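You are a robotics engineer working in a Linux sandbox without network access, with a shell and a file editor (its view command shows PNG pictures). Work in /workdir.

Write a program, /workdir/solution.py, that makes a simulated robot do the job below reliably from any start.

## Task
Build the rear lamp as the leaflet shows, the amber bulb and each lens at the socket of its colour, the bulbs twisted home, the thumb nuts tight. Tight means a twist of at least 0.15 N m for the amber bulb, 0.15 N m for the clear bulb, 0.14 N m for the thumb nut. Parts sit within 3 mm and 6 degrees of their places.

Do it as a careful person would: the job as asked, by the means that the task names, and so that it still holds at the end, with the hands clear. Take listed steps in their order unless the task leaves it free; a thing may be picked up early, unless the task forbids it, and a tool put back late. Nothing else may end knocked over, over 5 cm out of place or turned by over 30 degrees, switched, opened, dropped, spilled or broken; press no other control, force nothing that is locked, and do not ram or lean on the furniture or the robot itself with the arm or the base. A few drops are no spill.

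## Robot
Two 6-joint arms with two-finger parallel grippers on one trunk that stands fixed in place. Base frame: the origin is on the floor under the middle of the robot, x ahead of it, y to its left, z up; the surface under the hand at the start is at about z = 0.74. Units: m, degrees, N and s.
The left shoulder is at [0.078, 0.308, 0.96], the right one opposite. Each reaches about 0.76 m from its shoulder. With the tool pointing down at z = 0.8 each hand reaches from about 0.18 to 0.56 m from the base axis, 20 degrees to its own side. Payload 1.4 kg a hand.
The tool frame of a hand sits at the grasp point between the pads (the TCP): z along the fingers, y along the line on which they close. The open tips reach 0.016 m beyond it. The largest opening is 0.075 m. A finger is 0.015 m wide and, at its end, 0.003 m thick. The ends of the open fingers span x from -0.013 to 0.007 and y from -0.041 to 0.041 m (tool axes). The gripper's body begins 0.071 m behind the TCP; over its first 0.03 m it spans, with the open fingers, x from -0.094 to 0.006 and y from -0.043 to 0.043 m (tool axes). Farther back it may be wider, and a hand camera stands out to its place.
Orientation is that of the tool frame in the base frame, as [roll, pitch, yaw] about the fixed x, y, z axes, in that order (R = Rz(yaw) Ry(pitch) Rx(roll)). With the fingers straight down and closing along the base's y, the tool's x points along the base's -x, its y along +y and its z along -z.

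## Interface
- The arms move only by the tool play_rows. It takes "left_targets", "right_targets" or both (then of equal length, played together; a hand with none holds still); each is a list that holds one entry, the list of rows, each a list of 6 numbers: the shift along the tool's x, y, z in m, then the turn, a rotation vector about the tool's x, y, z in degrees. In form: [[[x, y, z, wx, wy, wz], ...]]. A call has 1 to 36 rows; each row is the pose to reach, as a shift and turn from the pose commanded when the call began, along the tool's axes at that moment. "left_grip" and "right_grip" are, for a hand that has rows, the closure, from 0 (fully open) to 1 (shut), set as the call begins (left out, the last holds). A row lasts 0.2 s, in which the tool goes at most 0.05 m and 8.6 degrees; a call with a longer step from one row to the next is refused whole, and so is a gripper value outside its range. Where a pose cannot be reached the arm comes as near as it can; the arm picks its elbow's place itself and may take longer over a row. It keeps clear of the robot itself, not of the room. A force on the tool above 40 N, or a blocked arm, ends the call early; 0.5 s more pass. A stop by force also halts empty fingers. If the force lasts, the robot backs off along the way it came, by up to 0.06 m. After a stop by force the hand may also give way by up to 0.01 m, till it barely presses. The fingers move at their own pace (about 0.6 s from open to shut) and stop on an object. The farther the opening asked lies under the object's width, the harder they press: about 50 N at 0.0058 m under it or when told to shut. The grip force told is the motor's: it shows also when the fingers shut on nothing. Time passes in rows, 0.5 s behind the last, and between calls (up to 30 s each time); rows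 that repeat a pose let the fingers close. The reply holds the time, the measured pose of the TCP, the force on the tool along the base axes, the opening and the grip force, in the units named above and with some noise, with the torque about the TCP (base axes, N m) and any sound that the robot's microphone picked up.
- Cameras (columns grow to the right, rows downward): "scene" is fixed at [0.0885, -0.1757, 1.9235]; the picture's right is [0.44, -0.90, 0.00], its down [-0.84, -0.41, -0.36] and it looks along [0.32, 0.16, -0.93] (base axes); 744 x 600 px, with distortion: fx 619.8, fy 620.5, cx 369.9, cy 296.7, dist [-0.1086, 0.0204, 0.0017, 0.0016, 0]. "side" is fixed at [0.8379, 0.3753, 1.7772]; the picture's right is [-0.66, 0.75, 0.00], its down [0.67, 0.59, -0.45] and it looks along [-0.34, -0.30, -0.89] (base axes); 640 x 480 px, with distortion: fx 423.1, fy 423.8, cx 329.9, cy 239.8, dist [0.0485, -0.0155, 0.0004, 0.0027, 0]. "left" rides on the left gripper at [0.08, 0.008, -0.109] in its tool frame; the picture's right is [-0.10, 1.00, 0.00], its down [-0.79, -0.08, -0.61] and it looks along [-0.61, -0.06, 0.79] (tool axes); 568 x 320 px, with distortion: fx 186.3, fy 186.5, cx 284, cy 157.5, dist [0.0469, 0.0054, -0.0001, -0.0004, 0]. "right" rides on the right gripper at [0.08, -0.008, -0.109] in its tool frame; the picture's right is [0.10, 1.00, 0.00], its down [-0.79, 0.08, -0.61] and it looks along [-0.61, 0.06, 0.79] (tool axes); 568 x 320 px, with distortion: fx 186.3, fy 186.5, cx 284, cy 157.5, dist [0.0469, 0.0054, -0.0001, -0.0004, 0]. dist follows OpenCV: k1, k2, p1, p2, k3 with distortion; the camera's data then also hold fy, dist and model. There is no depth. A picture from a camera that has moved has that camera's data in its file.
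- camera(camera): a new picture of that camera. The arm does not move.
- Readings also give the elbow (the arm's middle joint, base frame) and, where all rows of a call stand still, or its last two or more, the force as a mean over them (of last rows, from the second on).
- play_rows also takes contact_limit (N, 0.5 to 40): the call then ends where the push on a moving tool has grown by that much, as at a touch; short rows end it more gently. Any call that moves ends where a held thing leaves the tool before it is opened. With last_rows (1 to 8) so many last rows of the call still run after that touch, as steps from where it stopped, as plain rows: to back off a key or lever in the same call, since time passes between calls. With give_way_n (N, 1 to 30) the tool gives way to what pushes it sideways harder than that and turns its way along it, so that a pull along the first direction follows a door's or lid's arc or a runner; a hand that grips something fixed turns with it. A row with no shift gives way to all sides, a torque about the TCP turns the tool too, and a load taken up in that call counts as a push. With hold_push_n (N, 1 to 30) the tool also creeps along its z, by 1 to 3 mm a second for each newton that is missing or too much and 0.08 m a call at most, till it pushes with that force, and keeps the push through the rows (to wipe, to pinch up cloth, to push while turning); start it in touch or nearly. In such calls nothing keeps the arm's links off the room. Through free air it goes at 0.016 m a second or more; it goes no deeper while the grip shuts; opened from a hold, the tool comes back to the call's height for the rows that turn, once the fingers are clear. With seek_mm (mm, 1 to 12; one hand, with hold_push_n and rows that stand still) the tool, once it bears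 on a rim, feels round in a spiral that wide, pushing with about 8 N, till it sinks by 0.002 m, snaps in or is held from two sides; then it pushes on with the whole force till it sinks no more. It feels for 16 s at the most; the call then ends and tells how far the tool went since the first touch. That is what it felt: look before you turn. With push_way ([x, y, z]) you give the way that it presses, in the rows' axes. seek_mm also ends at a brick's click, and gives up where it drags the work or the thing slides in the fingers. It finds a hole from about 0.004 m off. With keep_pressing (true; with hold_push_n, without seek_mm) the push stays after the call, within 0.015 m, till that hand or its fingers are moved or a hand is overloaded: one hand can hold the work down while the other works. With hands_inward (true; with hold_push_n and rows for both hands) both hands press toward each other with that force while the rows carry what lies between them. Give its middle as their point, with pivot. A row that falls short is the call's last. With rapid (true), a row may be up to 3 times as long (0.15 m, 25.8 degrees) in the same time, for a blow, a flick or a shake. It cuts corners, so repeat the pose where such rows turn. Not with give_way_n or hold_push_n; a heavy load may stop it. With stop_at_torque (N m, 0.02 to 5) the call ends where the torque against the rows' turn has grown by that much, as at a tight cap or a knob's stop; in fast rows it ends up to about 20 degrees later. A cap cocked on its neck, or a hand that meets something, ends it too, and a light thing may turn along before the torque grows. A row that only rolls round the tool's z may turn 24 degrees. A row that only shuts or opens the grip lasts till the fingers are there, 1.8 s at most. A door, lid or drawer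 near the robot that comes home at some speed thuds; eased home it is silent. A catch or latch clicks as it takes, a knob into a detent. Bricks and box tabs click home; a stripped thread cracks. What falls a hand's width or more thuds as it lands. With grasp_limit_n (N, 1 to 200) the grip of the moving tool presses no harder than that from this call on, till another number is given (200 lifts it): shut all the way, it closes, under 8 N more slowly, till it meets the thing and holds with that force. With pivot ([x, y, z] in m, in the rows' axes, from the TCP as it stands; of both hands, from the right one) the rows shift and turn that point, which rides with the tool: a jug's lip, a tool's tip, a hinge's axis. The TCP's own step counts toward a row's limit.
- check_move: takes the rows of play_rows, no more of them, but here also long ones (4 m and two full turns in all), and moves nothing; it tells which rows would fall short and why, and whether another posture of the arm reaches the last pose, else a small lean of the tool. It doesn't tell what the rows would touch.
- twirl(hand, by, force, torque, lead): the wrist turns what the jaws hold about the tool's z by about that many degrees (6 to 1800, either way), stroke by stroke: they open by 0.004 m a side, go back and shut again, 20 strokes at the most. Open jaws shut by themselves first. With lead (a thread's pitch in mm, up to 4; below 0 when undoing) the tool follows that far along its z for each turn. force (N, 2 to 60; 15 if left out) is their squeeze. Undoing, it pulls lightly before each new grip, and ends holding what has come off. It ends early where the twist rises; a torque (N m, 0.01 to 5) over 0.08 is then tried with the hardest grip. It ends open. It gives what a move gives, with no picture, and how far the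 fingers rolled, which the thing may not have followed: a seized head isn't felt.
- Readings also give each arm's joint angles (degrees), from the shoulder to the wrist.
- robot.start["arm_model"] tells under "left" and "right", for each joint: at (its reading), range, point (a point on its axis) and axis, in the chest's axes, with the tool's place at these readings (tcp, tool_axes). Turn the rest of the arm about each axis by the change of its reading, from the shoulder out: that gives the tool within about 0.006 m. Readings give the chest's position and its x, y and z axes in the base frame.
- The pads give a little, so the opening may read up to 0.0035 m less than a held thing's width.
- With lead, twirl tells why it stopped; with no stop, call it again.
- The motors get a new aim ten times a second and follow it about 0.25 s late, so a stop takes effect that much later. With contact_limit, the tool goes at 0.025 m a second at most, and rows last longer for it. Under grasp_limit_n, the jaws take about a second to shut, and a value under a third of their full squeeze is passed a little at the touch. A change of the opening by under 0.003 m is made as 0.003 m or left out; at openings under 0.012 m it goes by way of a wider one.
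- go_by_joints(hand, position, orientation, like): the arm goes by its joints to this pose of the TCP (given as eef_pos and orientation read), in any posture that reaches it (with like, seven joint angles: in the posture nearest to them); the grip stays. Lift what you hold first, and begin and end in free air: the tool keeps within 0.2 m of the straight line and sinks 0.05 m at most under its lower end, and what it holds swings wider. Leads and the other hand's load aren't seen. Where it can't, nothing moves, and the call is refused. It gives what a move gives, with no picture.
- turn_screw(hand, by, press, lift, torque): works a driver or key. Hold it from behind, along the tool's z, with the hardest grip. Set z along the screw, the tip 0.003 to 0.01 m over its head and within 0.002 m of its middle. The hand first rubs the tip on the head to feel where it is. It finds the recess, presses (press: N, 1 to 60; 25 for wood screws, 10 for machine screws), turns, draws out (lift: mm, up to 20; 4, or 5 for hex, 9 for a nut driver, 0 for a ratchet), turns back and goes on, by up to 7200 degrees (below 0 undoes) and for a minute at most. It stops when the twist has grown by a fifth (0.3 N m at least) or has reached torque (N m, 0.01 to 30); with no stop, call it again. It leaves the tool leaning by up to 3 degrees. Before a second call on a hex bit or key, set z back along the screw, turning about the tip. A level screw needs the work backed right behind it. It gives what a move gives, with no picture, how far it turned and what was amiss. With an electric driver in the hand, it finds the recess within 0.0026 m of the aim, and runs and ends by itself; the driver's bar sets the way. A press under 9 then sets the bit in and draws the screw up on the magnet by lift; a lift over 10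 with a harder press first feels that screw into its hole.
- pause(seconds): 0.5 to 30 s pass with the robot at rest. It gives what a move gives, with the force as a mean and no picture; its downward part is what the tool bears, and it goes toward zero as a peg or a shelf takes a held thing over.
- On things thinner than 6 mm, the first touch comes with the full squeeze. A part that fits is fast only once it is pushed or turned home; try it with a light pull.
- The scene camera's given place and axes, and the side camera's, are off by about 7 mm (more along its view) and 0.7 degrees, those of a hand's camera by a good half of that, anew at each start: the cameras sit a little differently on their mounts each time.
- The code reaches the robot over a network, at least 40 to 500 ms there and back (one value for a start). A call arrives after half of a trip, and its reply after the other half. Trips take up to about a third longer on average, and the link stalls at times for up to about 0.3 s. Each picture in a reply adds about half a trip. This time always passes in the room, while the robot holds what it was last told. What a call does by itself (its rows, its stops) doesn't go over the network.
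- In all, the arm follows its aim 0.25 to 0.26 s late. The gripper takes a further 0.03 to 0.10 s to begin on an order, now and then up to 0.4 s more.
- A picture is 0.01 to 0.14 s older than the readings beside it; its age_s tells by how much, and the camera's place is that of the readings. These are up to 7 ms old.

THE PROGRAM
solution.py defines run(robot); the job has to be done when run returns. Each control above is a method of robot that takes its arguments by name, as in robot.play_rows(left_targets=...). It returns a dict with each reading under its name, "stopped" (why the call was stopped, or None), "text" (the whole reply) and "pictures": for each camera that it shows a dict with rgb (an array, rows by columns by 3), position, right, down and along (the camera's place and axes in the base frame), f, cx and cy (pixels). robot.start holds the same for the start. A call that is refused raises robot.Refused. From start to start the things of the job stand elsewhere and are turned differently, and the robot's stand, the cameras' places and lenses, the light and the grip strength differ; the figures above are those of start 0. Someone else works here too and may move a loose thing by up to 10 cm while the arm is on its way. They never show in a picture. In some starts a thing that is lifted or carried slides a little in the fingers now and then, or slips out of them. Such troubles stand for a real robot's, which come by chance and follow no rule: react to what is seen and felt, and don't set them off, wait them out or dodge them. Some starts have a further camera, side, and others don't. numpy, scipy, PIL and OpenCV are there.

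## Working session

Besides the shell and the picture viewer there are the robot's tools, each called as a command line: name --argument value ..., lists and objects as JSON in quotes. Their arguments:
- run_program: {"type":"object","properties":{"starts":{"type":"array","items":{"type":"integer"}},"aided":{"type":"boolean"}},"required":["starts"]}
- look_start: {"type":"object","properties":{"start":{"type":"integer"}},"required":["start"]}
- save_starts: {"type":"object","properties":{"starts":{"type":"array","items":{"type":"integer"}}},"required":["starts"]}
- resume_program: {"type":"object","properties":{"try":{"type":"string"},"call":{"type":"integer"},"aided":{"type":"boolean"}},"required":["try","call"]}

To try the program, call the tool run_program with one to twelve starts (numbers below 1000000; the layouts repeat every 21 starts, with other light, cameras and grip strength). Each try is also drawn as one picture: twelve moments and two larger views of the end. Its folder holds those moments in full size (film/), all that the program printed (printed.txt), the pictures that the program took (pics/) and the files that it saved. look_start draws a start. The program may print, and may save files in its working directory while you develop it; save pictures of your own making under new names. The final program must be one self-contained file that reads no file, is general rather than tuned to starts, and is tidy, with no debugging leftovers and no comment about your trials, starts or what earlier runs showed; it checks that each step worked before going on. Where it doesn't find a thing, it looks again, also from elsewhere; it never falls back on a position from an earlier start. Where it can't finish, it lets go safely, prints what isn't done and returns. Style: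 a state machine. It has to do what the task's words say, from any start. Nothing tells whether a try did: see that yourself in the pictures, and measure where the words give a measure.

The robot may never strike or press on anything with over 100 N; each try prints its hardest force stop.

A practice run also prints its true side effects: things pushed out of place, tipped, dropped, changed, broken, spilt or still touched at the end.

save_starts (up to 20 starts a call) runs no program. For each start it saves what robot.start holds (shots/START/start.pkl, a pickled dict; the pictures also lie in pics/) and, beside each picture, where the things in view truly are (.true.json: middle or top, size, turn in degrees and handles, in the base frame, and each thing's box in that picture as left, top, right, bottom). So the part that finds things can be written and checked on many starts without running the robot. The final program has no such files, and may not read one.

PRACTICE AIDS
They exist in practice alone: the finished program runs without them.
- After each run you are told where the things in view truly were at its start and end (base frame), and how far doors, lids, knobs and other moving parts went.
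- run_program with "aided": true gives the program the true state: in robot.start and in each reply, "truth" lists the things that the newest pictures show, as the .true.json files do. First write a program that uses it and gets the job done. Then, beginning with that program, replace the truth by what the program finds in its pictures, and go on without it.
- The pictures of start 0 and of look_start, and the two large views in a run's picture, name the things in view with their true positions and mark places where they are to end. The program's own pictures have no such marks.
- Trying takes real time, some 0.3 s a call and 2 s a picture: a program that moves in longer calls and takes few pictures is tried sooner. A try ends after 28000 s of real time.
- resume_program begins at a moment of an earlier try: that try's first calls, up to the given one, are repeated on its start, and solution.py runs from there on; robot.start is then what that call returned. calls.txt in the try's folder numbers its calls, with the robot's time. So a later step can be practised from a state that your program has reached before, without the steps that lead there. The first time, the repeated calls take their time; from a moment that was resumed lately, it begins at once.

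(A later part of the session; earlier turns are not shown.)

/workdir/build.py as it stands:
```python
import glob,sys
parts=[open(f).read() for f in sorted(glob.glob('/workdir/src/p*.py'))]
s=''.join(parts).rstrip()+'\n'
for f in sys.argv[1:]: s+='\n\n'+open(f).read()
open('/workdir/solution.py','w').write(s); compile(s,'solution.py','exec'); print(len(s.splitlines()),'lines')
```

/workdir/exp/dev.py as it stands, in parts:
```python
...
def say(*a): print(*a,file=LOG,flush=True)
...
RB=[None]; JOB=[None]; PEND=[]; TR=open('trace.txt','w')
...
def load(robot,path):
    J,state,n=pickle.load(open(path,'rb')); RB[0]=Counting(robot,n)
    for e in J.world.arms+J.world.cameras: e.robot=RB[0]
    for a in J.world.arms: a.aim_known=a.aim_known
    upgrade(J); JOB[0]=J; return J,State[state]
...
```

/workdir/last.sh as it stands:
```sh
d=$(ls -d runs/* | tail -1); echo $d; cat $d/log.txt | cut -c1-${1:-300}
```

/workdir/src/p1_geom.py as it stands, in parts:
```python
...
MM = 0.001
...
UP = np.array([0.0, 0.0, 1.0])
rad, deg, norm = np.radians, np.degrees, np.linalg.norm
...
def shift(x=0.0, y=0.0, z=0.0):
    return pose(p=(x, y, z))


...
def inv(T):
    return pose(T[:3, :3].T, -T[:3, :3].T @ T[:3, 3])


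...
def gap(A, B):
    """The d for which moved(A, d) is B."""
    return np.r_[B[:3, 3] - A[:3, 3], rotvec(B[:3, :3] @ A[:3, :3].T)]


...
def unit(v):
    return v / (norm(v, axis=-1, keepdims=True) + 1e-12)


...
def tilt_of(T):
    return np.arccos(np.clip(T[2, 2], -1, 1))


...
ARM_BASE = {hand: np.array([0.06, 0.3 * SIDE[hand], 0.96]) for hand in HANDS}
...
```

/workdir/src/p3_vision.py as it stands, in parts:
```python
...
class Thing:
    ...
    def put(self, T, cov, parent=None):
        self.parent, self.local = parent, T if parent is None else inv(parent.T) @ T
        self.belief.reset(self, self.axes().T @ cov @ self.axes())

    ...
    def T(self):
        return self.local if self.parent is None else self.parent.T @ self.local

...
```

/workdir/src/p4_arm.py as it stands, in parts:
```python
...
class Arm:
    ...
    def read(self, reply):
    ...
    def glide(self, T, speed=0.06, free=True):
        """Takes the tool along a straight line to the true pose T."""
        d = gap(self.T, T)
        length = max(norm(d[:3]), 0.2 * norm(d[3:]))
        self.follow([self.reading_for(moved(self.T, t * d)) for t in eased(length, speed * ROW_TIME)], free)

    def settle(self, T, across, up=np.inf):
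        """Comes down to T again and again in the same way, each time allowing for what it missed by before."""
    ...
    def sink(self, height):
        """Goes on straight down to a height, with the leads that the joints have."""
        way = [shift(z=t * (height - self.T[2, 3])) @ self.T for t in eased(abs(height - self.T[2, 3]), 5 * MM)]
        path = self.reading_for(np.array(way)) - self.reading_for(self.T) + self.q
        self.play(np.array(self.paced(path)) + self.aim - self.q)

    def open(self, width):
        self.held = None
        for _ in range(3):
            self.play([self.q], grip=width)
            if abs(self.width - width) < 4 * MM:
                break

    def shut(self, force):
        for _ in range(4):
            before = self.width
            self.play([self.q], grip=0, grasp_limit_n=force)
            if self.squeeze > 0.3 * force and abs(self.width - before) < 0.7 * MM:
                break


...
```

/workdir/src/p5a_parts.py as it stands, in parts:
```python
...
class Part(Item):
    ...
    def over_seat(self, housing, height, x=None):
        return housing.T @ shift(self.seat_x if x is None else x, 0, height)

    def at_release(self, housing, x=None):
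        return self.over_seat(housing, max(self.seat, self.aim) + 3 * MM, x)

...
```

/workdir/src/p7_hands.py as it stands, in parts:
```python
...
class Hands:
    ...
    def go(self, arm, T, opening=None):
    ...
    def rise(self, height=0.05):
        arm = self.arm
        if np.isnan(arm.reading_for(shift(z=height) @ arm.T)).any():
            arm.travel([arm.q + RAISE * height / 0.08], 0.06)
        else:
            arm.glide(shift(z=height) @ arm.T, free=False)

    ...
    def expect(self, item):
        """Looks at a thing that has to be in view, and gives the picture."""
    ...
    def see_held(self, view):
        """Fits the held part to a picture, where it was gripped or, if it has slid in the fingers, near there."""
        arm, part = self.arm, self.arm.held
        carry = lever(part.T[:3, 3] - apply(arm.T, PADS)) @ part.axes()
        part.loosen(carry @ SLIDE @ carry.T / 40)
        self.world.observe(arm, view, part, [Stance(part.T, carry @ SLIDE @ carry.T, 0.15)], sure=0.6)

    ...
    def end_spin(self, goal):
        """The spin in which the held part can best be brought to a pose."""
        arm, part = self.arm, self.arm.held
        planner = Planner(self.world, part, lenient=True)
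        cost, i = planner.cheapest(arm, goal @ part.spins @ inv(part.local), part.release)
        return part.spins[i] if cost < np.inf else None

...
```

```bash
cd /workdir && cat > tr.sh <<'E'
for d in runs/$1_*; do echo $d; grep -E "^  \*\*|^END|!!|Traceback" $d/log.txt | cut -c1-150 | awk '{k=$0; gsub(/[0-9]+/,"",k); if(k==p){n++} else {if(n)print "     x"n+1; n=0; print}; p=k} END{if(n)print "    x"n+1}'; done
E
sh tr.sh 043
```

```text
runs/043_start1
  ** fit: the reflector does not go in
     x6
  ** recover: the right arm stopped: stopped in row 7 (right hand): the held thing left the tool; the commanded pose is now the measured one
  ** fit: the housing is not where it was
  ** fit: the right arm stopped: stopped in row 13 (right hand): the held thing left the tool; the commanded pose is now the measured one
  ** recover: the clear lens slipped out
  !! 734 right hand out of reach, approached as far as the arm can: row 2 (row 2: joint 4 at its end (1 is at the shoulder); short by 0.022 m and 1.0 
  ** fetch: the clear lens is not where it was
     x7
  ** fetch: the grip on the clear lens is 63 mm wide
     x2
  ** fetch: the clear lens is not where it was
     x2
  ** fetch: the grip on the clear lens is 63 mm wide
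     x2
  ** fetch: the clear lens is not where it was
     x2
  ** Not done: clear lens, bezel, thumb nut, thumb nut
END END calls 1007 t 1803.3 real 805 cpu 125 setbacks 25
runs/043_start2
  ** fit: the reflector does not go in
     x3
  ** turn: the housing is not where it was
     x22
  ** Not done: thumb nut, thumb nut
END END calls 867 t 1577.3 real 757 cpu 162 setbacks 25
runs/043_start3
  ** haul: the reflector is not where it was
  ** turn: the housing is not where it was
     x24
  ** Not done: thumb nut, thumb nut
END END calls 675 t 1289.2 real 588 cpu 148 setbacks 25
runs/043_start4
  ** fetch: the reflector is not where it was
  ** fit: the reflector does not go in
  ** fetch: the clear bulb is not where it was
  ** fetch: there is no way to bring the clear bulb to its seat
     x5
  ** Not done: clear bulb, seal, red lens, amber lens, clear lens, bezel, thumb nut, thumb nut
END END calls 472 t 889.1 real 415 cpu 109 setbacks 26
```

```bash
cd /workdir && grep -n "" runs/043_start1/log.txt | sed -n 1,400p | awk '/FETCH reflector/{f=1} f' | head -120 | cut -c1-200
```

```text
87:FETCH reflector @152 t271
88:  pick reflector [513.9 118.  756. ] left cost 2.0 lean 15 pitch 15 -> [455.6 -14.4 751. ]
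89:  L157 housing 0.92/323e[-3,9,0] | seal 0.99/333e[0,5,-1] | refl? 0.68/280e[0,6,0] | refl 0.71>0.73/199e[-2,8,0]
90:  L159 housing 0.91/310e[-3,9,0] | seal 1.00/312e[1,6,-1] | refl? 0.61/198e[0,6,0] | refl 0.77~0.79/221e[-2,8,0]
91:  settled [ 0.7  0.4 -0.2] 1
92:  shut 51.8 29.6 z39
93:  L165 refl 0.72/162e[-4,9,1]t1/1
94:FIT reflector @165 t300
95:  L167 housing 0.96/243e[-3,10,0] | refl 0.66/161e[-3,11,1]t1/1
96:  L169 housing 0.95/214e[-3,10,0] | refl 0.69/160e[-4,12,2]t1/0
97:  settled [-0.1  0.  -1.4] 3
98:  stir [ 2.9 -2.2  8.2] [ 3.5 -0.6  5.4]
99:  stir [ 3.1 -1.4  6.9] [-5.8  4.9  3.3]
100:  L178 housing 0.94/217e[-4,9,0] | refl 0.69/159e[-5,10,2]t2/3
101:  settled [ 0.1  0.1 -1.1] 2
102:  stir [ 1.4 -1.4  8.6] [1.5 0.1 5.3]
103:  stir [ 1.4 -0.9  7.1] [-5.6  4.7  3.7]
104:  L186 housing 0.87/215e[-3,9,0] | refl 0.67/159e[-4,10,2]
105:  settled [ 2.  -0.9  3.6] 5
106:  stir [ 4.6 -2.6  7.6] [1.7 0.1 5.4]
107:  stir [ 4.4 -1.4  6.4] [-3.5  4.1  1.7]
108:  ** fit: the reflector does not go in
109:RECOVER reflector @195 t361
110:  L197 refl 0.70/158e[-6,11,2]
111:FIT reflector @197 t363
112:  L199 housing 0.92/376e[-3,10,0] | refl 0.69/158e[-5,9,2]t1/0
113:  settled [0.7 0.2 2.7] 0
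114:  L201 housing 0.91/398e[-3,9,0] | refl 0.71/158e[-5,9,1]t1/0
115:  stir [ 1.5 -0.6  8.2] [ 2.  -1.2  7.1]
116:  stir [ 1.5 -0.7  6.9] [-4.1  5.4  3.9]
117:  L207 housing 0.92/394e[-4,9,0] | refl 0.72/158e[-4,9,2]
118:  settled [ 0.9 -0.1 -1.7] 2
119:  stir [ 3.6 -1.1  8.6] [ 1.  -0.5  6.7]
120:  stir [ 3.8 -1.2  7.2] [-3.9  3.5  2.4]
121:  L215 housing 0.92/408e[-4,10,0] | refl 0.66/158e[-5,9,2]t1/2
122:  settled [-1.5  0.3 -1.4] 5
123:  stir [-0.1 -2.8  8.9] [ 0.7 -1.   6.3]
124:  stir [-0.1 -2.9  7.4] [-4.5  5.5  2.6]
125:  ** fit: the reflector does not go in
126:RECOVER reflector @224 t417
127:  L226 refl 0.77/155e[-6,8,2]t1/2
128:  L228 seal 0.99/242e[-1,6,-1] | refl? 0.66/261e[0,6,0] | refl 0.71/155e[-4,8,1]t1/1
129:  release reflector off [0.  0.  2.1] tilt 0.4 F [ 0.  -1.3  3.5]
130:  L232 seal 0.99/248e[-1,6,-1] | refl? 0.63/257e[-1,6,0] | refl 0.67~0.70/203e[-3,8,0]
131:INSPECT housing @232 t429
132:  L236 housing 0.98/235e[-1,10,0]
133:FETCH reflector @236 t445
134:  pick reflector [532.5 159.  756. ] left cost 2.3 lean 20 pitch 20 -> [458.7 -13.2 751.3]
135:  L241 seal 1.00/232e[-1,6,-1] | refl 0.73/247e[-2,6,0] | refl 0.72~0.71/201e[-2,8,0]
136:  L243 seal 0.98/228e[-1,6,-1] | refl? 0.67/279e[-2,6,0] | refl 0.68~0.71/216e[-3,8,0]
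137:  settled [0.  0.2 0.2] 2
138:  shut 51.8 29.7 z39
139:  L250 refl 0.71/157e[-3,7,2]t1/2
140:FIT reflector @250 t473
141:  L252 housing 0.93/197e[-2,10,0] | refl 0.82/158e[-3,12,0]t1/1
142:  L254 housing 0.90/201e[-3,10,0] | refl 0.79/158e[-3,11,1]t1/1
143:  settled [0.7 0.2 0.4] 3
144:  stir [ 5.1 -3.5  8.4] [0.  0.5 1.2]
145:  stir [ 3.5 -2.8  6.3] [-3.3  2.2  3.3]
146:  L263 housing 0.91/209e[-4,10,0] | refl 0.81/158e[-3,10,0]t1/0
147:  settled [-0.2 -0.9 -0.2] 2
148:  stir [ 3.4 -3.4  7.8] [0.1 0.  6.3]
149:  stir [ 3.6 -2.   6.3] [-2.5  1.6  3.3]
150:  L271 housing 0.89/194e[-3,10,0] | refl 0.80/158e[-3,11,0]
151:  settled [ 0.7  0.8 -0.6] 5
152:  stir [2.9 1.  6.5] [ 0.8 -0.1  1.7]
153:  release reflector off [ 0.1 -0.9  1.5] tilt 0.2 F [2.3 1.3 3.2]
154:CHECK reflector @281 t537
155:  seated 0.90 d0.4 [-0.2  0.3 -0.2] t0
156:  astray 0.91 d0.9 [-0.5  0.  -0.6] t1
157:  L284 housing 0.98/256e[-2,10,0] | refl 0.90~0.91/182e[-2,10,0]
158:FETCH reflector @284 t541
159:  pick reflector [569.2 287.4 764.1] left cost 2.9 lean 30 pitch 30 -> [453.5 -87.5 751.4]
160:  L287 seal 1.00/250e[-1,6,-1] | refl 0.70~0.74/204e[-2,7,0]
161:  L289 seal 0.99/235e[-1,6,-1] | refl 0.68~0.68/210e[-2,7,0]
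162:  settled [ 1.3 -0.3  0.2] 1
163:  shut 52.8 29.7 z46
164:  L295 refl 0.65/159e[-3,4,0]t1/1
165:FIT reflector @295 t559
166:  L297 housing 0.89/188e[-4,10,0] | refl 0.68/160e[-3,11,0]
167:  L299 housing 0.89/251e[-4,10,0] | refl 0.79/160e[-4,11,0]
168:  settled [ 0.7  0.  -0.1] 2
169:  stir [ 3.  -2.4  6.4] [-0.5  1.8  4.5]
170:  release reflector off [-1.2 -0.4  4.7] tilt 0.7 F [-1.3  1.4  3.9]
171:CHECK reflector @306 t581
172:  seated 0.82 d0.8 [ 0.5 -0.2 -0.1] t1
173:  astray 0.85 d0.9 [ 0.6 -0.3 -0.1] t1
174:  L309 housing 0.91/378e[-3,10,0] | refl 0.82~0.85/160e[-3,10,0]
175:FETCH reflector @309 t584
176:  pick reflector [687.9 495.7 756.4] left cost 4.3 lean 45 pitch 45 -> [ 450.1 -161.6  751.3]
177:  L312 seal 0.98/288e[-1,6,-1] | refl 0.68~0.67/217e[1,6,0]
178:  L314 seal 0.98/292e[0,6,-1] | refl 0.62>0.80/207e[-2,6,0]
179:  settled [1.2 0.5 2.3] 0
180:  shut 52.8 30.3 z40
181:  L319 refl 0.87/130e[-2,7,3]
182:FIT reflector @319 t599
183:  L321 housing 0.91/153e[-3,10,0] | refl 0.90/131e[-4,13,0]t2/1
184:  L323 housing 0.81/235e[-3,10,0] | refl 0.79/131e[-4,13,-1]t1/0
185:  settled [ 0.3  0.1 -1.1] 2
186:  stir [ 5.1 -4.8  6.2] [0.2 0.3 2.2]
187:  stir [ 3.4 -3.1  4.9] [-2.1  2.1  1.5]
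188:  L331 housing 0.86/246e[-4,10,0] | refl 0.84/132e[-5,14,0]t1/1
189:  settled [ 1.  -1.   2.2] 5
190:  stir [ 5.4 -5.3  7. ] [0.5 0.7 3.8]
191:  stir [ 2.8 -3.   5. ] [-5.5  6.3  2.3]
192:  L342 housing 0.85/233e[-4,11,0] | refl 0.85/101e[-4,15,1]t2/2
193:  settled [-0.6  1.9 -2.3] 5
194:  stir [ 4.8 -4.9  7.7] [-0.1  0.3  1.6]
195:  stir [ 2.7 -3.5  5.8] [-4.5  3.9  2.3]
196:  ** fit: the reflector does not go in
197:RECOVER reflector @351 t668
198:  L353 refl 0.69/101e[-5,16,0]t1/1
199:FIT reflector @353 t670
200:  L355 housing 0.86~0.85/228e[-3,9,0] | refl 0.69/101e[-9,12,0]
201:  L357 housing? 0.64/326e[-3,9,0] | refl 0.79/102e[-8,11,1]
202:  settled [-0.7 -0.1 -1.1] 2
203:  stir [ 1.7 -5.   7.5] [ 0.  -0.6  3.4]
204:  stir [ 0.3 -3.7  6.3] [-3.5  7.1  2.3]
205:  L365 housing? 0.65/326e[-3,9,0] | refl 0.88/103e[-9,10,2]t2/1
206:  settled [-0.1  0.6 -2.5] 1
```

```bash
cd /workdir && awk '$1>=166 && $1<=194 || $1>=262 && $1<=282 || $1>=296 && $1<=306' runs/043_start1/trace.txt | cut -c1-150 | sed 's/ lag //'
```

```text
166 l travel go tcp [454.2 -11.  112.1] inH [74.8  1.2 74.2] w 51.8 30.1 [-6.7  5.6 -0.3] 0.04
168 l glide fit tcp [453.2 -11.2  75. ] inH [73.9  1.5 37.4] w 51.8 29.9 [ 5.4 -5.1 -0.9] -0.03
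170 l settle fit tcp [456.5 -12.4  80.3] inH [72.6 -1.7 42.9] w 51.8 30.1 [1.1 0.1 1.6] -0.04
171 l settle fit tcp [455.6 -11.9  77.1] inH [73.  -0.7 39.6] w 51.8 30.2 [ 1.2 -0.1  2.3] -0.03
172 l settle fit tcp [454.9 -11.   76.1] inH [74.   0.1 38.6] w 51.8 29.9 [ 2.6 -1.7  1.9] -0.03
173 l sink feel_in tcp [456.4 -12.1  66.2] inH [72.7 -1.8 28.7] w 51.8 29.1 [ 3.5 -0.6  5.4] -0.05
174 l stir feel_in tcp [456.6 -11.4  64.9] inH [73.4 -2.2 27.5] w 51.8 28.9 [-5.8  4.9  3.3] -0.05
175 l stir feel_in tcp [457.2 -13.   64.9] inH [71.6 -3.  27.5] w 51.8 28.9 [-4.9  5.5  2.6] -0.05
176 l glide rise tcp [454.9 -11.3  71.9] inH [73.6 -0.2 34.4] w 51.8 29.3 [-0.7  0.7 -3.5] 0.02
177 l glide fit tcp [453.3 -10.   75.8] inH [75.   1.8 38.3] w 51.8 29.0 [-6.8  5.3 -0.6] -0.04
179 l settle fit tcp [454.7 -11.   77.2] inH [74.5 -1.3 39.9] w 51.8 29.0 [ 1.8 -0.7  1.5] -0.04
180 l settle fit tcp [453.5 -11.5  76.2] inH [74.  -0.  38.9] w 51.8 29.1 [ 1.8 -1.2  1. ] -0.06
181 l sink feel_in tcp [454.  -12.3  66.3] inH [73.1 -0.9 29.1] w 51.8 28.7 [1.5 0.1 5.3] -0.04
182 l stir feel_in tcp [454.  -11.8  64.8] inH [73.5 -1.  27.6] w 51.8 29.0 [-5.6  4.7  3.7] -0.05
183 l stir feel_in tcp [454.9 -13.6  65. ] inH [71.5 -2.2 27.8] w 51.8 29.0 [-3.8  3.5  3.4] -0.05
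184 l glide rise tcp [453.4 -12.6  71.3] inH [72.7 -0.2 34.1] w 51.8 29.0 [ 0.6  0.4 -2.8] 0.0
185 l glide fit tcp [451.9 -10.4  75.5] inH [75.1  1.5 38.3] w 51.8 28.9 [ 0.8  0.7 -3.5] 0.0
187 l settle fit tcp [455.5 -14.2  76.5] inH [71.5 -0.9 39.3] w 51.8 29.2 [ 1.2 -0.2  1.7] -0.08
188 l settle fit tcp [455.2 -14.4  77. ] inH [71.2 -0.6 39.8] w 51.8 28.9 [ 0.9 -0.5  2.4] -0.07
189 l settle fit tcp [453.4 -10.   72.7] inH [75.9  1.8 35.4] w 51.8 28.8 [1.  0.9 0.6] -0.07
190 l settle fit tcp [453.1  -9.8  76.3] inH [76.2  2.2 39. ] w 51.8 28.9 [-1.6  1.8  0. ] -0.07
191 l settle fit tcp [456.7 -12.6  80.8] inH [73.2 -2.  43.6] w 51.8 29.2 [ 0.8 -1.2  1.4] -0.06
192 l sink feel_in tcp [457.2 -13.   65.3] inH [72.7 -2.7 28.1] w 51.8 28.8 [1.7 0.1 5.4] -0.05
193 l stir feel_in tcp [457.1 -11.8  64.1] inH [73.7 -3.  26.9] w 51.6 28.3 [-3.5  4.1  1.7] -0.01
194 l stir feel_in tcp [456.9 -12.4  64.2] inH [72.9 -3.1 27.1] w 51.6 28.8 [-3.9  4.1  1.8] -0.04
262 l glide fit tcp [458.2  -9.9  79.5] inH [73.6 -0.8 41.5] w 51.8 29.8 [-5.6  5.4 -0.9] -0.07
264 l settle fit tcp [454.9  -8.   73. ] inH [75.1  1.7 34.9] w 51.8 29.8 [-1.6  2.5  0.4] -0.07
265 l settle fit tcp [456.3  -9.8  77.9] inH [73.1  0.2 39.9] w 51.8 29.2 [ 0.3 -0.1  0.6] -0.06
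266 l sink feel_in tcp [458.1 -10.6  66.4] inH [72.2 -2.1 28.3] w 51.8 29.8 [0.1 0.  6.3] -0.05
267 l stir feel_in tcp [458.3  -9.2  64.8] inH [73.3 -2.4 26.8] w 51.8 29.6 [-2.5  1.6  3.3] -0.01
268 l stir feel_in tcp [458.1  -9.5  64.9] inH [73.2 -2.3 26.9] w 51.8 29.4 [-3.8  3.   3. ] -0.07
269 l glide rise tcp [456.3  -8.2  72.3] inH [74.6 -0.1 34.3] w 51.8 29.3 [ 0.1  0.7 -2. ] -0.06
270 l glide fit tcp [454.9  -7.1  73.8] inH [75.9  1.8 35.7] w 51.8 28.9 [-5.7  4.9 -1.5] -0.07
272 l settle fit tcp [458.5 -13.2  82.7] inH [69.7 -2.2 44.8] w 51.8 29.8 [0.  0.6 1.6] -0.07
273 l settle fit tcp [457.8  -8.7  75.3] inH [74.4 -1.  37.4] w 51.8 29.9 [ 0.6 -0.1  1.1] -0.04
274 l settle fit tcp [458.   -9.2  78.7] inH [73.9 -1.2 40.8] w 51.8 30.1 [1.  0.7 0.9] -0.05
275 l settle fit tcp [456.2  -7.2  74.1] inH [76.   0.9 36.2] w 51.8 29.3 [ 0.5  0.1 -0.2] -0.03
276 l settle fit tcp [457.5  -8.3  77.3] inH [74.9 -0.6 39.4] w 51.8 29.2 [0.  1.1 0.9] -0.02
277 l sink feel_in tcp [458.3  -8.5  64.9] inH [74.5 -1.7 27. ] w 51.8 29.5 [ 0.8 -0.1  1.7] 0.0
278 l stir feel_in tcp [457.1  -8.5  56.8] inH [74.6 -0.4 18.8] w 51.8 29.2 [-5.5  4.9 -0.4] -0.01
279 l glide feel_in tcp [457.6  -9.   47.4] inH [74.1 -0.9  9.5] w 51.8 29.3 [2.3 1.3 3.2] -0.1
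280 l open let_go tcp [460.8 -10.   47.9] inH [77.4 -4.2 47.3] w 62.9 0.1 [-1.5  2.3 -0.1] 0.01
281 l glide rise tcp [458.7  -8.9  90.9] inH [78.5 -1.9 90.3] w 62.9 0.1 [-0.3  0.9 -2.5] 0.02
282 l open go tcp [458.9  -8.7  90.9] inH [78.8 -2.1 90.3] w 74.9 0.0 [ 0.9  0.5 -0.2] -0.03
296 l travel go tcp [452.6 -82.2 114.2] inH [ 1.3  0.1 75.6] w 52.8 29.7 [-6.3  6.4  0.2] 0.03
298 l glide fit tcp [453.1 -82.3  80.1] inH [ 1.  -1.7 41.3] w 52.8 29.6 [0.4 0.  1.9] 0.07
300 l settle fit tcp [451.4 -82.5  78.8] inH [ 1.1  0.6 40.1] w 52.8 29.0 [-0.9  0.7  2.1] -0.06
301 l settle fit tcp [452.5 -83.6  78.6] inH [ 0.  -0.8 39.9] w 52.8 29.7 [0.5 0.1 1.2] -0.06
302 l sink feel_in tcp [453.3 -84.8  65.6] inH [-1.4 -1.7 26.9] w 52.8 30.1 [-0.5  1.8  4.5] -0.05
303 l stir feel_in tcp [451.9 -84.5  59.3] inH [-1.2 -0.5 20.7] w 52.8 30.1 [-5.3  6.3 -0.1] -0.05
304 l glide feel_in tcp [451.8 -84.5  51.4] inH [-1.2 -0.4 12.7] w 52.8 29.2 [-1.3  1.4  3.9] -0.02
305 l open let_go tcp [452.  -84.6  50.1] inH [ 2.9  0.6 49.7] w 62.9 0.1 [0.3 0.5 0.4] 0.02
306 l glide rise tcp [451.2 -84.   96.6] inH [ 3.5  1.5 96.2] w 62.9 0.0 [-0.1  1.1 -3.1] -0.03
```

```bash
cd /workdir && for r in 035_start0 038_start1 038_start2 038_start3 043_start2 043_start3 043_start4; do echo $r; awk '/^FIT reflector/{f=1} /^(CHECK|FETCH|RECOVER|INSPECT)/{f=0} f' runs/$r/log.txt | grep -E "FIT|settled|stir|release|\*\*" | cut -c1-90 | tr '\n' ';' | sed 's/  */ /g; s/;FIT/\nFIT/g' | cut -c1-420; echo; done
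```

```text
035_start0
FIT reflector @166 t256; settled [-1.7 0.8 -4.8] 4; release reflector off [0.4 0.4 1.9] tilt 0.2 F [0.1 0.1 1.5]
FIT reflector @228 t339; settled [-0.1 0.3 -0.6] 2; release reflector off [-0.1 2.3 1.3] tilt 0.5 F [-0.8 -0.9 2.5]
FIT reflector @267 t400; settled [ 0. -1.8 1.7] 4; release reflector off [ 1.4 -0.5 1.7] tilt 0.6 F [-2.7 3.8 4.1];

038_start1
FIT reflector @170 t291; settled [-0.6 -0.1 -2.3] 0; release reflector off [0.1 0.4 2.4] tilt 0.2 F [0.6 0.8 3.5]
FIT reflector @191 t319; settled [ 0.2 0.2 -0.6] 0; release reflector off [0.2 0. 1. ] tilt 0.0 F [-1.3 1.3 3.2]
FIT reflector @214 t356; settled [ 0.1 -0.2 -1.4] 0; release reflector off [0.8 0.3 0.5] tilt 0.2 F [-0.8 1.6 4.4];

038_start2
FIT reflector @206 t346; settled [ 0.8 -0. 0.9] 2; release reflector off [-0.1 1.3 0.8] tilt 0.3 F [-0.5 0.4 3.7]
FIT reflector @228 t383; settled [-0.1 -0.3 0.6] 3; release reflector off [1.5 1.9 2.9] tilt 0.4 F [0.7 0.9 2.8]
FIT reflector @251 t419; settled [-0.1 0.2 -1.4] 4; stir [ 8. -1.7 20.3] [-1.7 0.9 5.4]; settled [ 0.6 -0.1 0.5] 1; stir [ 6.5 0.2 22.2] [-2.3 2.2 7.6]; settled [ 0.3 0.8 -1.8] 1; stir [ 6.7 0.9 19.7] [-1.2 1.2 5.8]; ** fit: the reflector does not go in;

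038_start3
FIT reflector @99 t196; settled [ 0.3 -0.7 0.7] 5; release reflector off [-0.2 -0. 2.3] tilt 0.2 F [1. 0.7 1.6]
FIT reflector @129 t248; settled [ 0.7 0.1 -0.3] 2; release reflector off [ 0.5 -1.4 1.5] tilt 0.4 F [0.8 0.6 2.2]
FIT reflector @158 t296; settled [-1.1 0.4 -4.7] 5; stir [ 0.3 -1.2 10.7] [-0.1 1. 1.4]; release reflector off [1.4 1. 3.7] tilt 0.2 F [ 5.4 -4.8 1.5];

043_start2
FIT reflector @162 t296; settled [-0.2 0.7 -3. ] 2; stir [ 2.1 -0.4 7.5] [0.1 0.4 4.7]; stir [1.8 0.8 6.5] [-5.9 4.2 1.9]; release reflector off [ 0.8 -1.8 3.8] tilt 0.8 F [-0.5 -0.1 6.3]
FIT reflector @187 t342; settled [ 0.1 -0.5 0. ] 2; stir [ 0.8 -1.6 8. ] [0.3 0.5 6.3]; stir [ 2.1 -2.8 6.5] [-6.1 5.3 2.2]; settled [ 0.7 -0.1 -0.3] 0; stir [-1.8 3.5 10.2] [-3.1 1.9 4.5]; stir [ 2.9 -3.6 6.4] [-5.2 5.1 2.2]; settled [ 0.4 0.5 -1.5] 1; stir [2.2 0.1 6.8] [0. 1.4 5.1]; stir [ 3.2 -1.8 5.7] [-5. 4.6 1.9]; ** fit: the reflector does not go in
FIT reflector @212 t393; settled [1.1 0.1 0.3] 5; stir [ 4.1 -1.2 8. ] [ 1.5 -0.4 5.9]; stir [ 4.1 -1. 6.9] [-5.2 3.5 2.1]; settled [0.8 0.4 0.2] 0; stir [3. 0.9 7.1] [-0.7 0.7 3.3]; release reflector off [-1.8 1.8 1.9] tilt 0.3 F [-0.8 0.8 3.2]
FIT reflector @245 t452; settled [ 0.6 -0.7 0.7] 1; stir [ 6.1 -1.9 6.8] [0.2 0.6 3.6]; stir [ 3.1 -3.3 5.9] [-3.8 8.2 2.5]; settled [-0.6 0.2 -1.7] 3; stir [ 4.9 -3.9 7.2] [-0.4 0.6 3.1]; stir [ 2.6 -1.6 5.8] [-3.7 7.3 2.4]; settled [-0. -0.9 -0.6] 1; stir [ 4.4 -3.6 7. ] [-1. 1. 3.1]; stir [ 3. -2.4 5.6] [-2.8 7.1 3. ]; ** fit: the reflector does not go in
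FIT reflector @272 t506; settled [-0.4 -0.5 0.8] 0; stir [ 4.3 -3.9 7. ] [-2.3 1.1 5.4]; stir [ 2.7 -3.1 5.7] [-4.8 4.6 2.3]; settled [ 0.7 0.4 -0.3] 3; stir [ 4.4 -3.4 7.1] [-1.1 3.6 5.6]; stir [ 3.1 -2.9 6.1] [-4.5 4.2 2. ]; settled [-0. 1.3 -0.7] 5; stir [ 4.9 -2.8 7.3] [-0.6 2.6 4.7]; stir [ 3.5 -1.8 5.8] [-4.1 4.4 3.4]; ** fit: the reflector does not go in
FIT reflector @324 t611; settled [0.8 0.1 0.2] 2; release reflector off [-0.2 -0.3 1.8] tilt 0.4 F [ 0.4 -0.8 4.6];

043_start3
FIT reflector @131 t261; settled [0.2 0.6 1.3] 0; release reflector off [ 0.6 -0.5 3.3] tilt 0.8 F [-0.8 0.3 4.4]
FIT reflector @152 t296; settled [-0.3 0.1 0.1] 2; release reflector off [-0.8 0.1 1.6] tilt 0.1 F [0.9 0.4 4.9]
FIT reflector @178 t338; settled [-0.4 0.8 -1.4] 1; stir [ 4.4 -1.6 8.5] [ 2.4 -0.3 5.8]; stir [2.4 0.3 7.9] [-6.2 3. 2.6]; settled [-1.5 -0.1 0.1] 5; stir [ 1.6 -3.5 8.4] [ 5.7 -2.5 7.9]; stir [ 0.9 -1.5 7.4] [-3.6 1.6 2.7]; release reflector off [-0.3 1.8 1.5] tilt 0.2 F [-0.1 -0.9 4.3];

043_start4
FIT reflector @152 t299; settled [ 0.4 0.6 -0.6] 1; stir [0.6 1.7 7.3] [ 2.6 -0.4 8.1]; stir [ 1.6 -1.2 5.7] [-6.9 6.2 1.9]; settled [-0.9 -0.1 -1.1] 1; stir [-1.4 1. 6.9] [ 1.7 -1.6 7.8]; stir [ 1. -2.3 5.7] [-6.6 5.2 2.1]; settled [-0.3 0.5 0.1] 1; stir [-0.8 1.5 7.1] [-0.1 -0.1 5.7]; stir [ 1.8 -2.1 5.6] [-6. 5.6 2.4]; ** fit: the reflector does not go in
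FIT reflector @177 t349; settled [-0.6 -0.6 -0.3] 2; release reflector off [ 0.8 -0.6 2.7] tilt 0.2 F [-0.1 0.2 2.6]
FIT reflector @202 t393; settled [ 0.3 0.1 -0.9] 1; release reflector off [-0.1 -0.4 1.3] tilt 0.4 F [-0.1 -1.6 4.6]
FIT reflector @227 t436; settled [ 1.4 -0. 0.3] 5; stir [ 4.7 -3.7 7.2] [-1.7 1.6 2.7]; release reflector off [ 0.8 -1.6 0.6] tilt 0.7 F [-0.1 0.6 2.7];
```

```bash
cd /workdir && cat > exp/y.py <<'E'
def run(robot):
    J,state=load(robot,'/workdir/runs/043_start1/ck_165.pkl')
    H=J.hands; arm=H.arm; part=arm.held; housing=J.world.housing
    spin=H.end_spin(part.at_release(housing))
    def tool(height): return part.over_seat(housing, height) @ spin @ inv(part.local)
    H.go(arm, tool(part.hover + 0.035)); H.see_held(H.expect(housing))
    for dx,dy in [(0,0),(2,0),(-2,0),(0,2),(0,-2),(3,3),(-3,-3),(3,-3),(-3,3)]:
        arm.glide(tool(part.hover),0.04)
        v=H.expect(housing); H.see_held(v)
        arm.glide(shift(dx*MM,dy*MM)@tool(part.mouth-1*MM),0.03,free=False)
        o0=gap(tool(part.mouth),arm.T)[:3]*1e3; t0=RB[0].t
        r=arm.robot.play_rows(**{arm.hand+'_targets':[[[0]*6]*2]},hold_push_n=8,seek_mm=5,push_way=(-arm.T[2,:3]).tolist())
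        arm.read(r); arm.aim_known=False
        say('TRY',dx,dy,o0,'->',gap(tool(part.mouth),arm.T)[:3]*1e3,round(r['time_s']-t0,1),arm.force,[l for l in r['text'].split('\n') if ':' not in l[:24]][:2], r['stopped'])
        H.rise(max(0.005,tool(part.hover)[2,3]-arm.T[2,3]+0.005))
    say(r['text'])
E
python3 build.py exp/dev.py exp/y.py
```

```text
2538 lines
```

resume_program --try "runs/043_start1" --call 165 --aided true

```text
start 1: the program ran to its end; ended at 518 s after 56 calls; force stops 0; side effects: lamp bowl is still touched; picture: runs/044_start1/film.png
truly, at the start (base frame, m): lamp housing middle [0.604, -0.005, 0.764], turned -4.0 degrees; reflector bowl middle [0.571, 0.281, 0.764], turned 6.0 degrees; amber lens middle [0.536, -0.471, 0.759], turned -112.0 degrees; reflector bowl middle [0.686, 0.49, 0.756], turned -129.0 degrees; red lens middle [0.455, -0.118, 0.759], turned -96.0 degrees; reflector bowl middle [0.514, 0.11, 0.756], turned 148.0 degrees; clear lens middle [0.52, -0.354, 0.759], turned 77.0 degrees; blue seal middle [0.738, 0.273, 0.758], turned -112.0 degrees; chrome bezel middle [0.691, -0.392, 0.76], turned -90.0 degrees; amber bulb middle [0.495, 0.29, 0.769], turned -94.0 degrees; clear bulb middle [0.392, 0.132, 0.75], turned -118.0 degrees; clear bulb middle [0.456, 0.421, 0.751], turned -103.0 degrees; thumb nut middle [0.536, -0.2, 0.747], turned 121.0 degrees; thumb nut middle [0.437, -0.186, 0.747], turned -7.0 degrees; bulb block middle [0.495, 0.29, 0.748], turned -94.0 degrees; reflector block middle [0.59, 0.307, 0.747], turned -90.0 degrees
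truly, at the end (base frame, m): lamp housing middle [0.455, -0.101, 0.764], turned 86.0 degrees; reflector bowl middle [0.571, 0.281, 0.764], turned 6.0 degrees; amber lens middle [0.536, -0.471, 0.759], turned -112.0 degrees; reflector bowl middle [0.686, 0.49, 0.756], turned -129.0 degrees; red lens middle [0.467, -0.553, 0.759], turned 144.0 degrees; reflector bowl middle [0.454, -0.019, 0.806], turned 107.0 degrees; clear lens middle [0.52, -0.354, 0.759], turned 77.0 degrees; blue seal middle [0.738, 0.273, 0.758], turned -112.0 degrees; chrome bezel middle [0.691, -0.392, 0.76], turned -90.0 degrees; amber bulb middle [0.495, 0.29, 0.769], turned -94.0 degrees; clear bulb middle [0.392, 0.132, 0.75], turned -118.0 degrees; clear bulb middle [0.456, 0.421, 0.751], turned -103.0 degrees; thumb nut middle [0.576, -0.287, 0.747], turned -79.0 degrees; thumb nut middle [0.475, -0.417, 0.747], turned -63.0 degrees; bulb block middle [0.495, 0.29, 0.748], turned -94.0 degrees; reflector block middle [0.59, 0.307, 0.747], turned -90.0 degrees
```

```bash
cd /workdir && sh last.sh 330
```

```text
runs/044_start1
  L167 housing 0.96/243e[-3,10,0] | refl 0.65/161e[-5,12,0]
  L169 housing 0.94/231e[-3,11,0] | refl 0.68/160e[-3,11,2]t1/0
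TRY 0 0 [-1.9 -1.2  3.2] -> [-2.  -0.4 -1.8] 17.4 [ 0.6 -2.9  9.1] ["left joints allow a turn about the tool's z of: [110.0, -130.0]", 'the left tool went since the first touch: [0.0008, -0.0001, -0.0018]'] None
  L175 housing 0.93/228e[-4,10,0] | refl 0.38>0.71/156e[-4,10,1]t10/11
TRY 2 0 [ 0.9  0.1 -1.5] -> [  1.5  -3.2 -17.9] 19.6 [2.  0.5 9.4] ["left joints allow a turn about the tool's z of: [110.0, -130.0]", 'the left tool went since the first touch: [0.0004, -0.001, -0.0009]'] None
  L181 housing 0.92/228e[-4,10,0] | refl 0.65/156e[-4,11,1]t5/5
TRY -2 0 [-1.9 -1.6  0.8] -> [ 3.  -6.  -2.2] 18.8 [ 2.4 -0.5  7.7] ["left joints allow a turn about the tool's z of: [110.0, -130.0]", 'the left tool went since the first touch: [-0.0005, -0.0004, -0.001]'] None
  L187 housing 0.90/249e[-4,11,0] | refl 0.77/154e[-3,10,-1]t7/5
TRY 0 2 [-0.4 -0.1  0.2] -> [ 5.9 -4.8 -3.1] 18.8 [ 0.6 -1.3  7. ] ["left joints allow a turn about the tool's z of: [110.0, -130.0]", 'the left tool went since the first touch: [-0.0011, -0.0005, -0.0008]'] None
  L193 housing 0.89/246e[-4,10,0] | refl 0.84/124e[-5,11,0]t7/6
TRY 0 -2 [1.9 1.5 1.4] -> [ 13.6 -11.4  -2.3] 18.9 [ 3.9 -1.9  4.9] ["left joints allow a turn about the tool's z of: [110.0, -120.0]", 'the left tool went since the first touch: [0.0007, -0.0009, -0.0018]'] None
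  L199 housing 0.84/264e[-4,10,0] | refl 0.69/96e[-4,11,0]t7/5
TRY 3 3 [ 0.4  1.8 -2.6] -> [  1.3   4.5 -17.4] 18.1 [-3.1 -1.1  7.7] ["left joints allow a turn about the tool's z of: [100.0, -130.0]", 'the left tool went since the first touch: [0.0001, 0.0029, -0.0009]'] None
  L205 housing 0.82/259e[-4,9,0] | refl 0.76/97e[-6,12,0]t6/4
TRY -3 -3 [-1.5 -0.3  0.1] -> [ 5.9 -5.9 -8.7] 12.7 [-3.   2.6  3.3] ["left joints allow a turn about the tool's z of: [110.0, -120.0]", 'the left tool went since the first touch: [0.0062, -0.0038, -0.0084]'] stopped in row 2 (left hand): it sank and bears again, or is held from two sides; the commanded pose is now the measured 
  L211 housing 0.65~0.76/258e[-6,12,0] | refl? 0.30>0.80/61e[-2,9,-1]t24/1
TRY 3 -3 [ 2.8 -2.7  3.9] -> [ 4.3 -7.4 -1.5] 17.2 [0.3 0.7 8.7] ["left joints allow a turn about the tool's z of: [110.0, -120.0]", 'the left tool went since the first touch: [0.003, -0.0026, -0.0035]'] None
  L217 housing 0.67~0.77/259e[-6,12,0] | refl? 0.17>0.51/57e[1,4,-3]t54/1
TRY -3 3 [-2.2  2.4  1.4] -> [-4.3  3.3 -3.8] 17.4 [ 0.9 -1.7  8.3] ["left joints allow a turn about the tool's z of: [110.0, -130.0]", 'the left tool went since the first touch: [-0.003, -0.0008, -0.0028]'] None
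time_s: 515.8
left_eef_pos: [0.4574, -0.0214, 0.8024]
left_orientation: [166.6, 66.0, 122.2]
left_contact_force: [0.9, -1.7, 8.3]
left_mean force: [-2.07, 1.45, 9.09]
left_moment: [-0.04, -0.02, 0.06]
left_grip_width: 0.0516
left_gripper_force: 28.2
left_joint angles: [38.2, 40.3, 0.0, 125.7, -52.6, 85.4, -7.9]
left_elbow: [0.21, 0.1819, 1.161]
right_eef_pos: [0.0581, -0.5459, 1.0034]
right_orientation: [-179.3, -0.1, 88.9]
right_contact_force: [-0.5, 1.2, -0.2]
right_mean force: [-0.02, -0.06, -0.01]
right_moment: [0.0, -0.03, 0.01]
right_grip_width: 0.0749
right_gripper_force: 0.1
right_joint angles: [-90.1, 4.1, 0.0, 95.0, 81.0, 90.7, 1.0]
right_elbow: [0.0601, -0.339, 1.2231]
left joints allow a turn about the tool's z of: [110.0, -130.0]
the left tool went since the first touch: [-0.003, -0.0008, -0.0028]
chest position: [0.0001, -0.0, 0.96]
chest axes: [[1.0, 0.0, 0.0001], [0.0, 1.0, 0.0], [-0.0001, 0.0, 1.0]]
```

```bash
cd /workdir && cat > exp/y.py <<'E'
CK='/workdir/runs/043_start1/ck_165.pkl'
def run(robot):
    J,state=load(robot,CK)
    H=J.hands; arm=H.arm; part=arm.held; housing=J.world.housing
    spin=H.end_spin(part.at_release(housing))
    def tool(height): return part.over_seat(housing, height) @ spin @ inv(part.local)
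    H.go(arm, tool(part.hover + 0.035)); H.see_held(H.expect(housing))
    out=unit((tool(0)[:3,3]-ARM_BASE[arm.hand])*(1,1,0)); F=np.array([out,np.cross(UP,out),UP])
    rng=np.random.default_rng(0)
    def off(h): return F@gap(tool(h),arm.T)[:3]*1e3
    for k in range(45):
        mode='ABC'[k%3]
        arm.glide(tool(part.hover),0.04)
        if k%3==0: H.see_held(H.expect(housing))
        h=part.hover if mode=='A' else part.mouth+4*MM
        if mode!='A': arm.glide(tool(h),0.03)
        arm.settle(tool(h),0.9*MM); o0=off(h)
        if mode=='C':
            arm.sink(tool(part.mouth-7*MM)[2,3]); o1=off(part.mouth); o2=o1
            if o1[2]>-3.5:
                arm.sink(tool(part.mouth-12*MM)[2,3]); o2=off(part.mouth)
        else:
            arm.sink(tool(part.aim)[2,3]); o1=o2=off(part.mouth)
        ok=o2[2]<-4
        say('TRY',mode,ok,o0,o1,o2,'tilt',round(deg(tilt_of(tool(0)@part.local@inv(spin))),1), round(deg(norm(gap(tool(0),arm.T)[3:])),1))
        if ok and k%3==2 or ok and deg(tilt_of(part.T))>3:
            arm.glide(tool(part.aim),0.03,free=False)
            arm.open(part.release); part.put(part.over_seat(housing,part.seat),part.in_seat,None)
            arm.shut(part.force); part.put(part.T,part.in_hand,arm); arm.held,arm.held_width=part,arm.width
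            spin=H.end_spin(part.at_release(housing))
        H.rise(max(0.005,tool(part.hover)[2,3]-arm.T[2,3]+0.008))
E
python3 build.py exp/dev.py exp/y.py
```

```text
2553 lines
```

resume_program --try "runs/043_start1" --call 165 --aided true

```text
start 1: the program ran to its end; ended at 716 s after 261 calls; force stops 0; side effects: lamp bowl is still touched; picture: runs/045_start1/film.png
truly, at the start (base frame, m): lamp housing middle [0.604, -0.005, 0.764], turned -4.0 degrees; reflector bowl middle [0.571, 0.281, 0.764], turned 6.0 degrees; amber lens middle [0.536, -0.471, 0.759], turned -112.0 degrees; reflector bowl middle [0.686, 0.49, 0.756], turned -129.0 degrees; red lens middle [0.455, -0.118, 0.759], turned -96.0 degrees; reflector bowl middle [0.514, 0.11, 0.756], turned 148.0 degrees; clear lens middle [0.52, -0.354, 0.759], turned 77.0 degrees; blue seal middle [0.738, 0.273, 0.758], turned -112.0 degrees; chrome bezel middle [0.691, -0.392, 0.76], turned -90.0 degrees; amber bulb middle [0.495, 0.29, 0.769], turned -94.0 degrees; clear bulb middle [0.392, 0.132, 0.75], turned -118.0 degrees; clear bulb middle [0.456, 0.421, 0.751], turned -103.0 degrees; thumb nut middle [0.536, -0.2, 0.747], turned 121.0 degrees; thumb nut middle [0.437, -0.186, 0.747], turned -7.0 degrees; bulb block middle [0.495, 0.29, 0.748], turned -94.0 degrees; reflector block middle [0.59, 0.307, 0.747], turned -90.0 degrees
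truly, at the end (base frame, m): lamp housing middle [0.451, -0.098, 0.764], turned 87.0 degrees; reflector bowl middle [0.571, 0.281, 0.764], turned 6.0 degrees; amber lens middle [0.536, -0.471, 0.759], turned -112.0 degrees; reflector bowl middle [0.686, 0.49, 0.756], turned -129.0 degrees; red lens middle [0.467, -0.553, 0.759], turned 144.0 degrees; reflector bowl middle [0.451, -0.018, 0.805], turned 103.0 degrees; clear lens middle [0.52, -0.354, 0.759], turned 77.0 degrees; blue seal middle [0.738, 0.273, 0.758], turned -112.0 degrees; chrome bezel middle [0.691, -0.392, 0.76], turned -90.0 degrees; amber bulb middle [0.495, 0.29, 0.769], turned -94.0 degrees; clear bulb middle [0.392, 0.132, 0.75], turned -118.0 degrees; clear bulb middle [0.456, 0.421, 0.751], turned -103.0 degrees; thumb nut middle [0.576, -0.287, 0.747], turned -79.0 degrees; thumb nut middle [0.475, -0.417, 0.747], turned -63.0 degrees; bulb block middle [0.495, 0.29, 0.748], turned -94.0 degrees; reflector block middle [0.59, 0.307, 0.747], turned -90.0 degrees
```

```bash
cd /workdir && sh last.sh 130 | grep -v settled
```

```text
runs/045_start1
  L167 housing 0.96/242e[-3,10,0] | refl 0.67/161e[-5,11,1]t1/1
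  L169 housing 0.93/220e[-2,10,0] | refl 0.66/161e[-3,12,1]t1/0
TRY A False [ 0.1 -0.3  0.3] [ 1.8 -0.4 -0.1] [ 1.8 -0.4 -0.1] tilt 0.1 1.0
TRY B False [0.2 0.3 2.7] [ 1.   0.4 -0. ] [ 1.   0.4 -0. ] tilt 0.1 0.7
TRY C True [-0.3 -0.2 -3.1] [-0.2 -0.1 -4.4] [-0.2 -0.1 -4.4] tilt 0.1 0.3
  shut 51.6 34.2 z48
  L189 housing 0.95/272e[-3,10,0] | refl 0.68/164e[-4,10,0]
TRY A False [ 0.7 -0.3  0.7] [ 3.8 -0.9 -1.4] [ 3.8 -0.9 -1.4] tilt 0.1 1.4
TRY B True [ 0.  -0.3 -1.2] [  1.8  -0.3 -12.9] [  1.8  -0.3 -12.9] tilt 0.1 0.6
TRY C False [-0.5 -0.1 -1.1] [-0.6 -0.1  2.1] [-0.4  0.2  0.2] tilt 0.1 0.2
  L209 housing 0.94/274e[-3,9,0] | refl 0.40>0.62/160e[-5,10,1]t10/10
TRY A False [0.1 0.6 3.2] [8.3 0.5 0.4] [8.3 0.5 0.4] tilt 0.1 7.9
TRY B False [ 0.5 -0.4  0.9] [ 6.   0.6 -0.3] [ 6.   0.6 -0.3] tilt 0.1 1.7
TRY C False [-0.2  0.4  2.6] [-0.1  0.4  5.9] [18.4  1.3  2.6] tilt 0.1 4.8
  L228 housing 0.91/279e[-3,9,0] | refl? 0.35>0.47/123e[8,3,-2]t61/1
TRY A False [-0.1 -0.2 -2.1] [ 2.1 -0.5  2.1] [ 2.1 -0.5  2.1] tilt 0.1 0.2
TRY B False [ 0.7 -0.1 -0.1] [ 1.3 -0.3  1.8] [ 1.3 -0.3  1.8] tilt 0.1 0.4
TRY C False [-0.8  0.3 -1.9] [0.4 0.2 2.2] [1.  0.1 1.3] tilt 0.1 0.4
  L245 housing 0.90/285e[-4,10,0] | refl? 0.38>0.47/123e[7,3,-2]t61/0
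TRY A False [-0.7 -0.4 -1.1] [ 0.9 -0.4  1.9] [ 0.9 -0.4  1.9] tilt 0.1 0.3
TRY B False [-0.4 -0.3 -0.6] [ 0.7 -0.4  1.7] [ 0.7 -0.4  1.7] tilt 0.1 0.5
TRY C False [-0.7 -0.1 -1.2] [ 0.6 -0.1  2.4] [ 1.1 -0.2  1.4] tilt 0.1 0.7
  L261 housing 0.91/287e[-5,9,0] | refl? 0.32>0.51/121e[8,4,-1]t61/0
TRY A False [-0.5  0.  -0.6] [1.6 0.1 2.5] [1.6 0.1 2.5] tilt 0.1 0.4
TRY B False [0.8 0.  1.2] [ 2.2 -0.6  2.4] [ 2.2 -0.6  2.4] tilt 0.1 0.5
TRY C False [ 0.8 -0.4  1.7] [ 1.7 -0.4  2.9] [ 2.3 -0.4  0.8] tilt 0.1 0.8
  L275 housing 0.88/276e[-3,9,0] | refl? 0.33>0.44/123e[8,4,-2]t62/0
TRY A False [-0.5  0.1 -2.1] [0.9 0.4 2.7] [0.9 0.4 2.7] tilt 0.1 0.4
TRY B False [ 0.   0.8 -0.9] [-0.3  0.7  0.7] [-0.3  0.7  0.7] tilt 0.1 0.4
TRY C False [-0.7 -0.4 -1. ] [ 0.  -0.4  2.2] [ 0.7 -0.4  1.8] tilt 0.1 0.3
  L293 housing 0.91/278e[-4,9,0] | refl? 0.37>0.47/123e[7,3,-2]t62/0
TRY A False [-0.6  0.6 -0.4] [0.2 0.7 1.8] [0.2 0.7 1.8] tilt 0.1 0.2
TRY B False [-0.3  0.8 -0.8] [0.7 0.7 2.1] [0.7 0.7 2.1] tilt 0.1 0.2
TRY C False [0.3 0.4 0.9] [0.8 0.3 2.5] [1.2 0.2 1.9] tilt 0.1 0.6
  L307 housing 0.92/277e[-2,9,0] | refl? 0.36>0.48/124e[8,3,-3]t62/0
TRY A False [-0.5  0.4  0. ] [2.4 0.8 2.1] [2.4 0.8 2.1] tilt 0.1 0.6
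TRY B False [0.4 0.6 0.2] [1.6 0.6 2.5] [1.6 0.6 2.5] tilt 0.1 0.5
TRY C False [0.3 0.5 1.9] [1.6 0.2 3.1] [2.7 0.3 1.7] tilt 0.1 1.0
  L322 housing 0.90/288e[-3,9,0] | refl? 0.39>0.46/123e[8,3,-2]t62/0
TRY A False [1.7 0.  0.4] [1.7 0.1 2.3] [1.7 0.1 2.3] tilt 0.1 0.4
TRY B False [ 0.5 -0.1  0.7] [ 0.9 -0.1  1.6] [ 0.9 -0.1  1.6] tilt 0.1 0.4
TRY C False [-0.3  0.4 -0.1] [0.6 0.4 2.6] [0.6 0.5 0.3] tilt 0.1 0.4
  L342 housing 0.89/280e[-4,10,0] | refl? 0.38>0.43/123e[8,4,-2]t62/0
TRY A False [-0.6  0.3  0.8] [0.3 0.3 1.9] [0.3 0.3 1.9] tilt 0.1 0.6
TRY B False [ 0.2 -0.7 -0.7] [ 0.7 -0.8  0.7] [ 0.7 -0.8  0.7] tilt 0.1 0.6
TRY C False [ 0.4 -0.4  2.4] [ 0.7 -0.4  2.5] [ 1.8 -0.4  1.7] tilt 0.1 0.6
  L357 housing 0.92/285e[-4,9,0] | refl? 0.39>0.40/124e[7,3,-2]t62/0
TRY A False [0.8 0.  2.6] [0.3 0.1 2. ] [0.3 0.1 2. ] tilt 0.1 0.3
TRY B False [-0.2  0.   0.7] [1.1 0.1 1.8] [1.1 0.1 1.8] tilt 0.1 0.9
TRY C False [-0.3  0.3  1. ] [0.3 0.3 2.7] [ 1.1 -0.   1. ] tilt 0.1 0.6
  L370 housing 0.89/281e[-4,9,0] | refl? 0.46>0.57/124e[8,3,-3]t63/0
TRY A False [-0.2  0.  -3.1] [ 0.3 -0.5  2.5] [ 0.3 -0.5  2.5] tilt 0.1 0.4
TRY B False [-0.4 -0.7 -0.2] [ 1.4 -1.   2.3] [ 1.4 -1.   2.3] tilt 0.1 0.5
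TRY C False [-0.3 -0.2  0.1] [ 0.1 -0.   2.4] [ 0.2 -0.   1.7] tilt 0.1 0.2
  L390 housing 0.90/278e[-4,8,0] | refl? 0.49~0.43/163e[7,3,-2]t63/0
TRY A False [ 0.5  0.7 -1.6] [ 2.  -0.2  2.3] [ 2.  -0.2  2.3] tilt 0.1 0.8
TRY B False [-0.4  0.2  1. ] [1.4 0.1 2. ] [1.4 0.1 2. ] tilt 0.1 0.8
TRY C False [0.3 0.3 0.8] [2.8 0.3 3.1] [3.  0.2 2.5] tilt 0.1 1.2
  L406 housing 0.91/285e[-4,10,0] | refl? 0.46~0.39/156e[8,4,-2]t63/0
TRY A False [2.6 0.1 1.3] [ 3.2 -0.8  2.6] [ 3.2 -0.8  2.6] tilt 0.2 0.4
TRY B False [-0.6  0.5 -0.7] [0.6 0.4 2. ] [0.6 0.4 2. ] tilt 0.2 0.2
TRY C False [-0.3  0.4 -1.7] [0.2 0.6 1.5] [2.1 0.4 0.5] tilt 0.2 0.8
```

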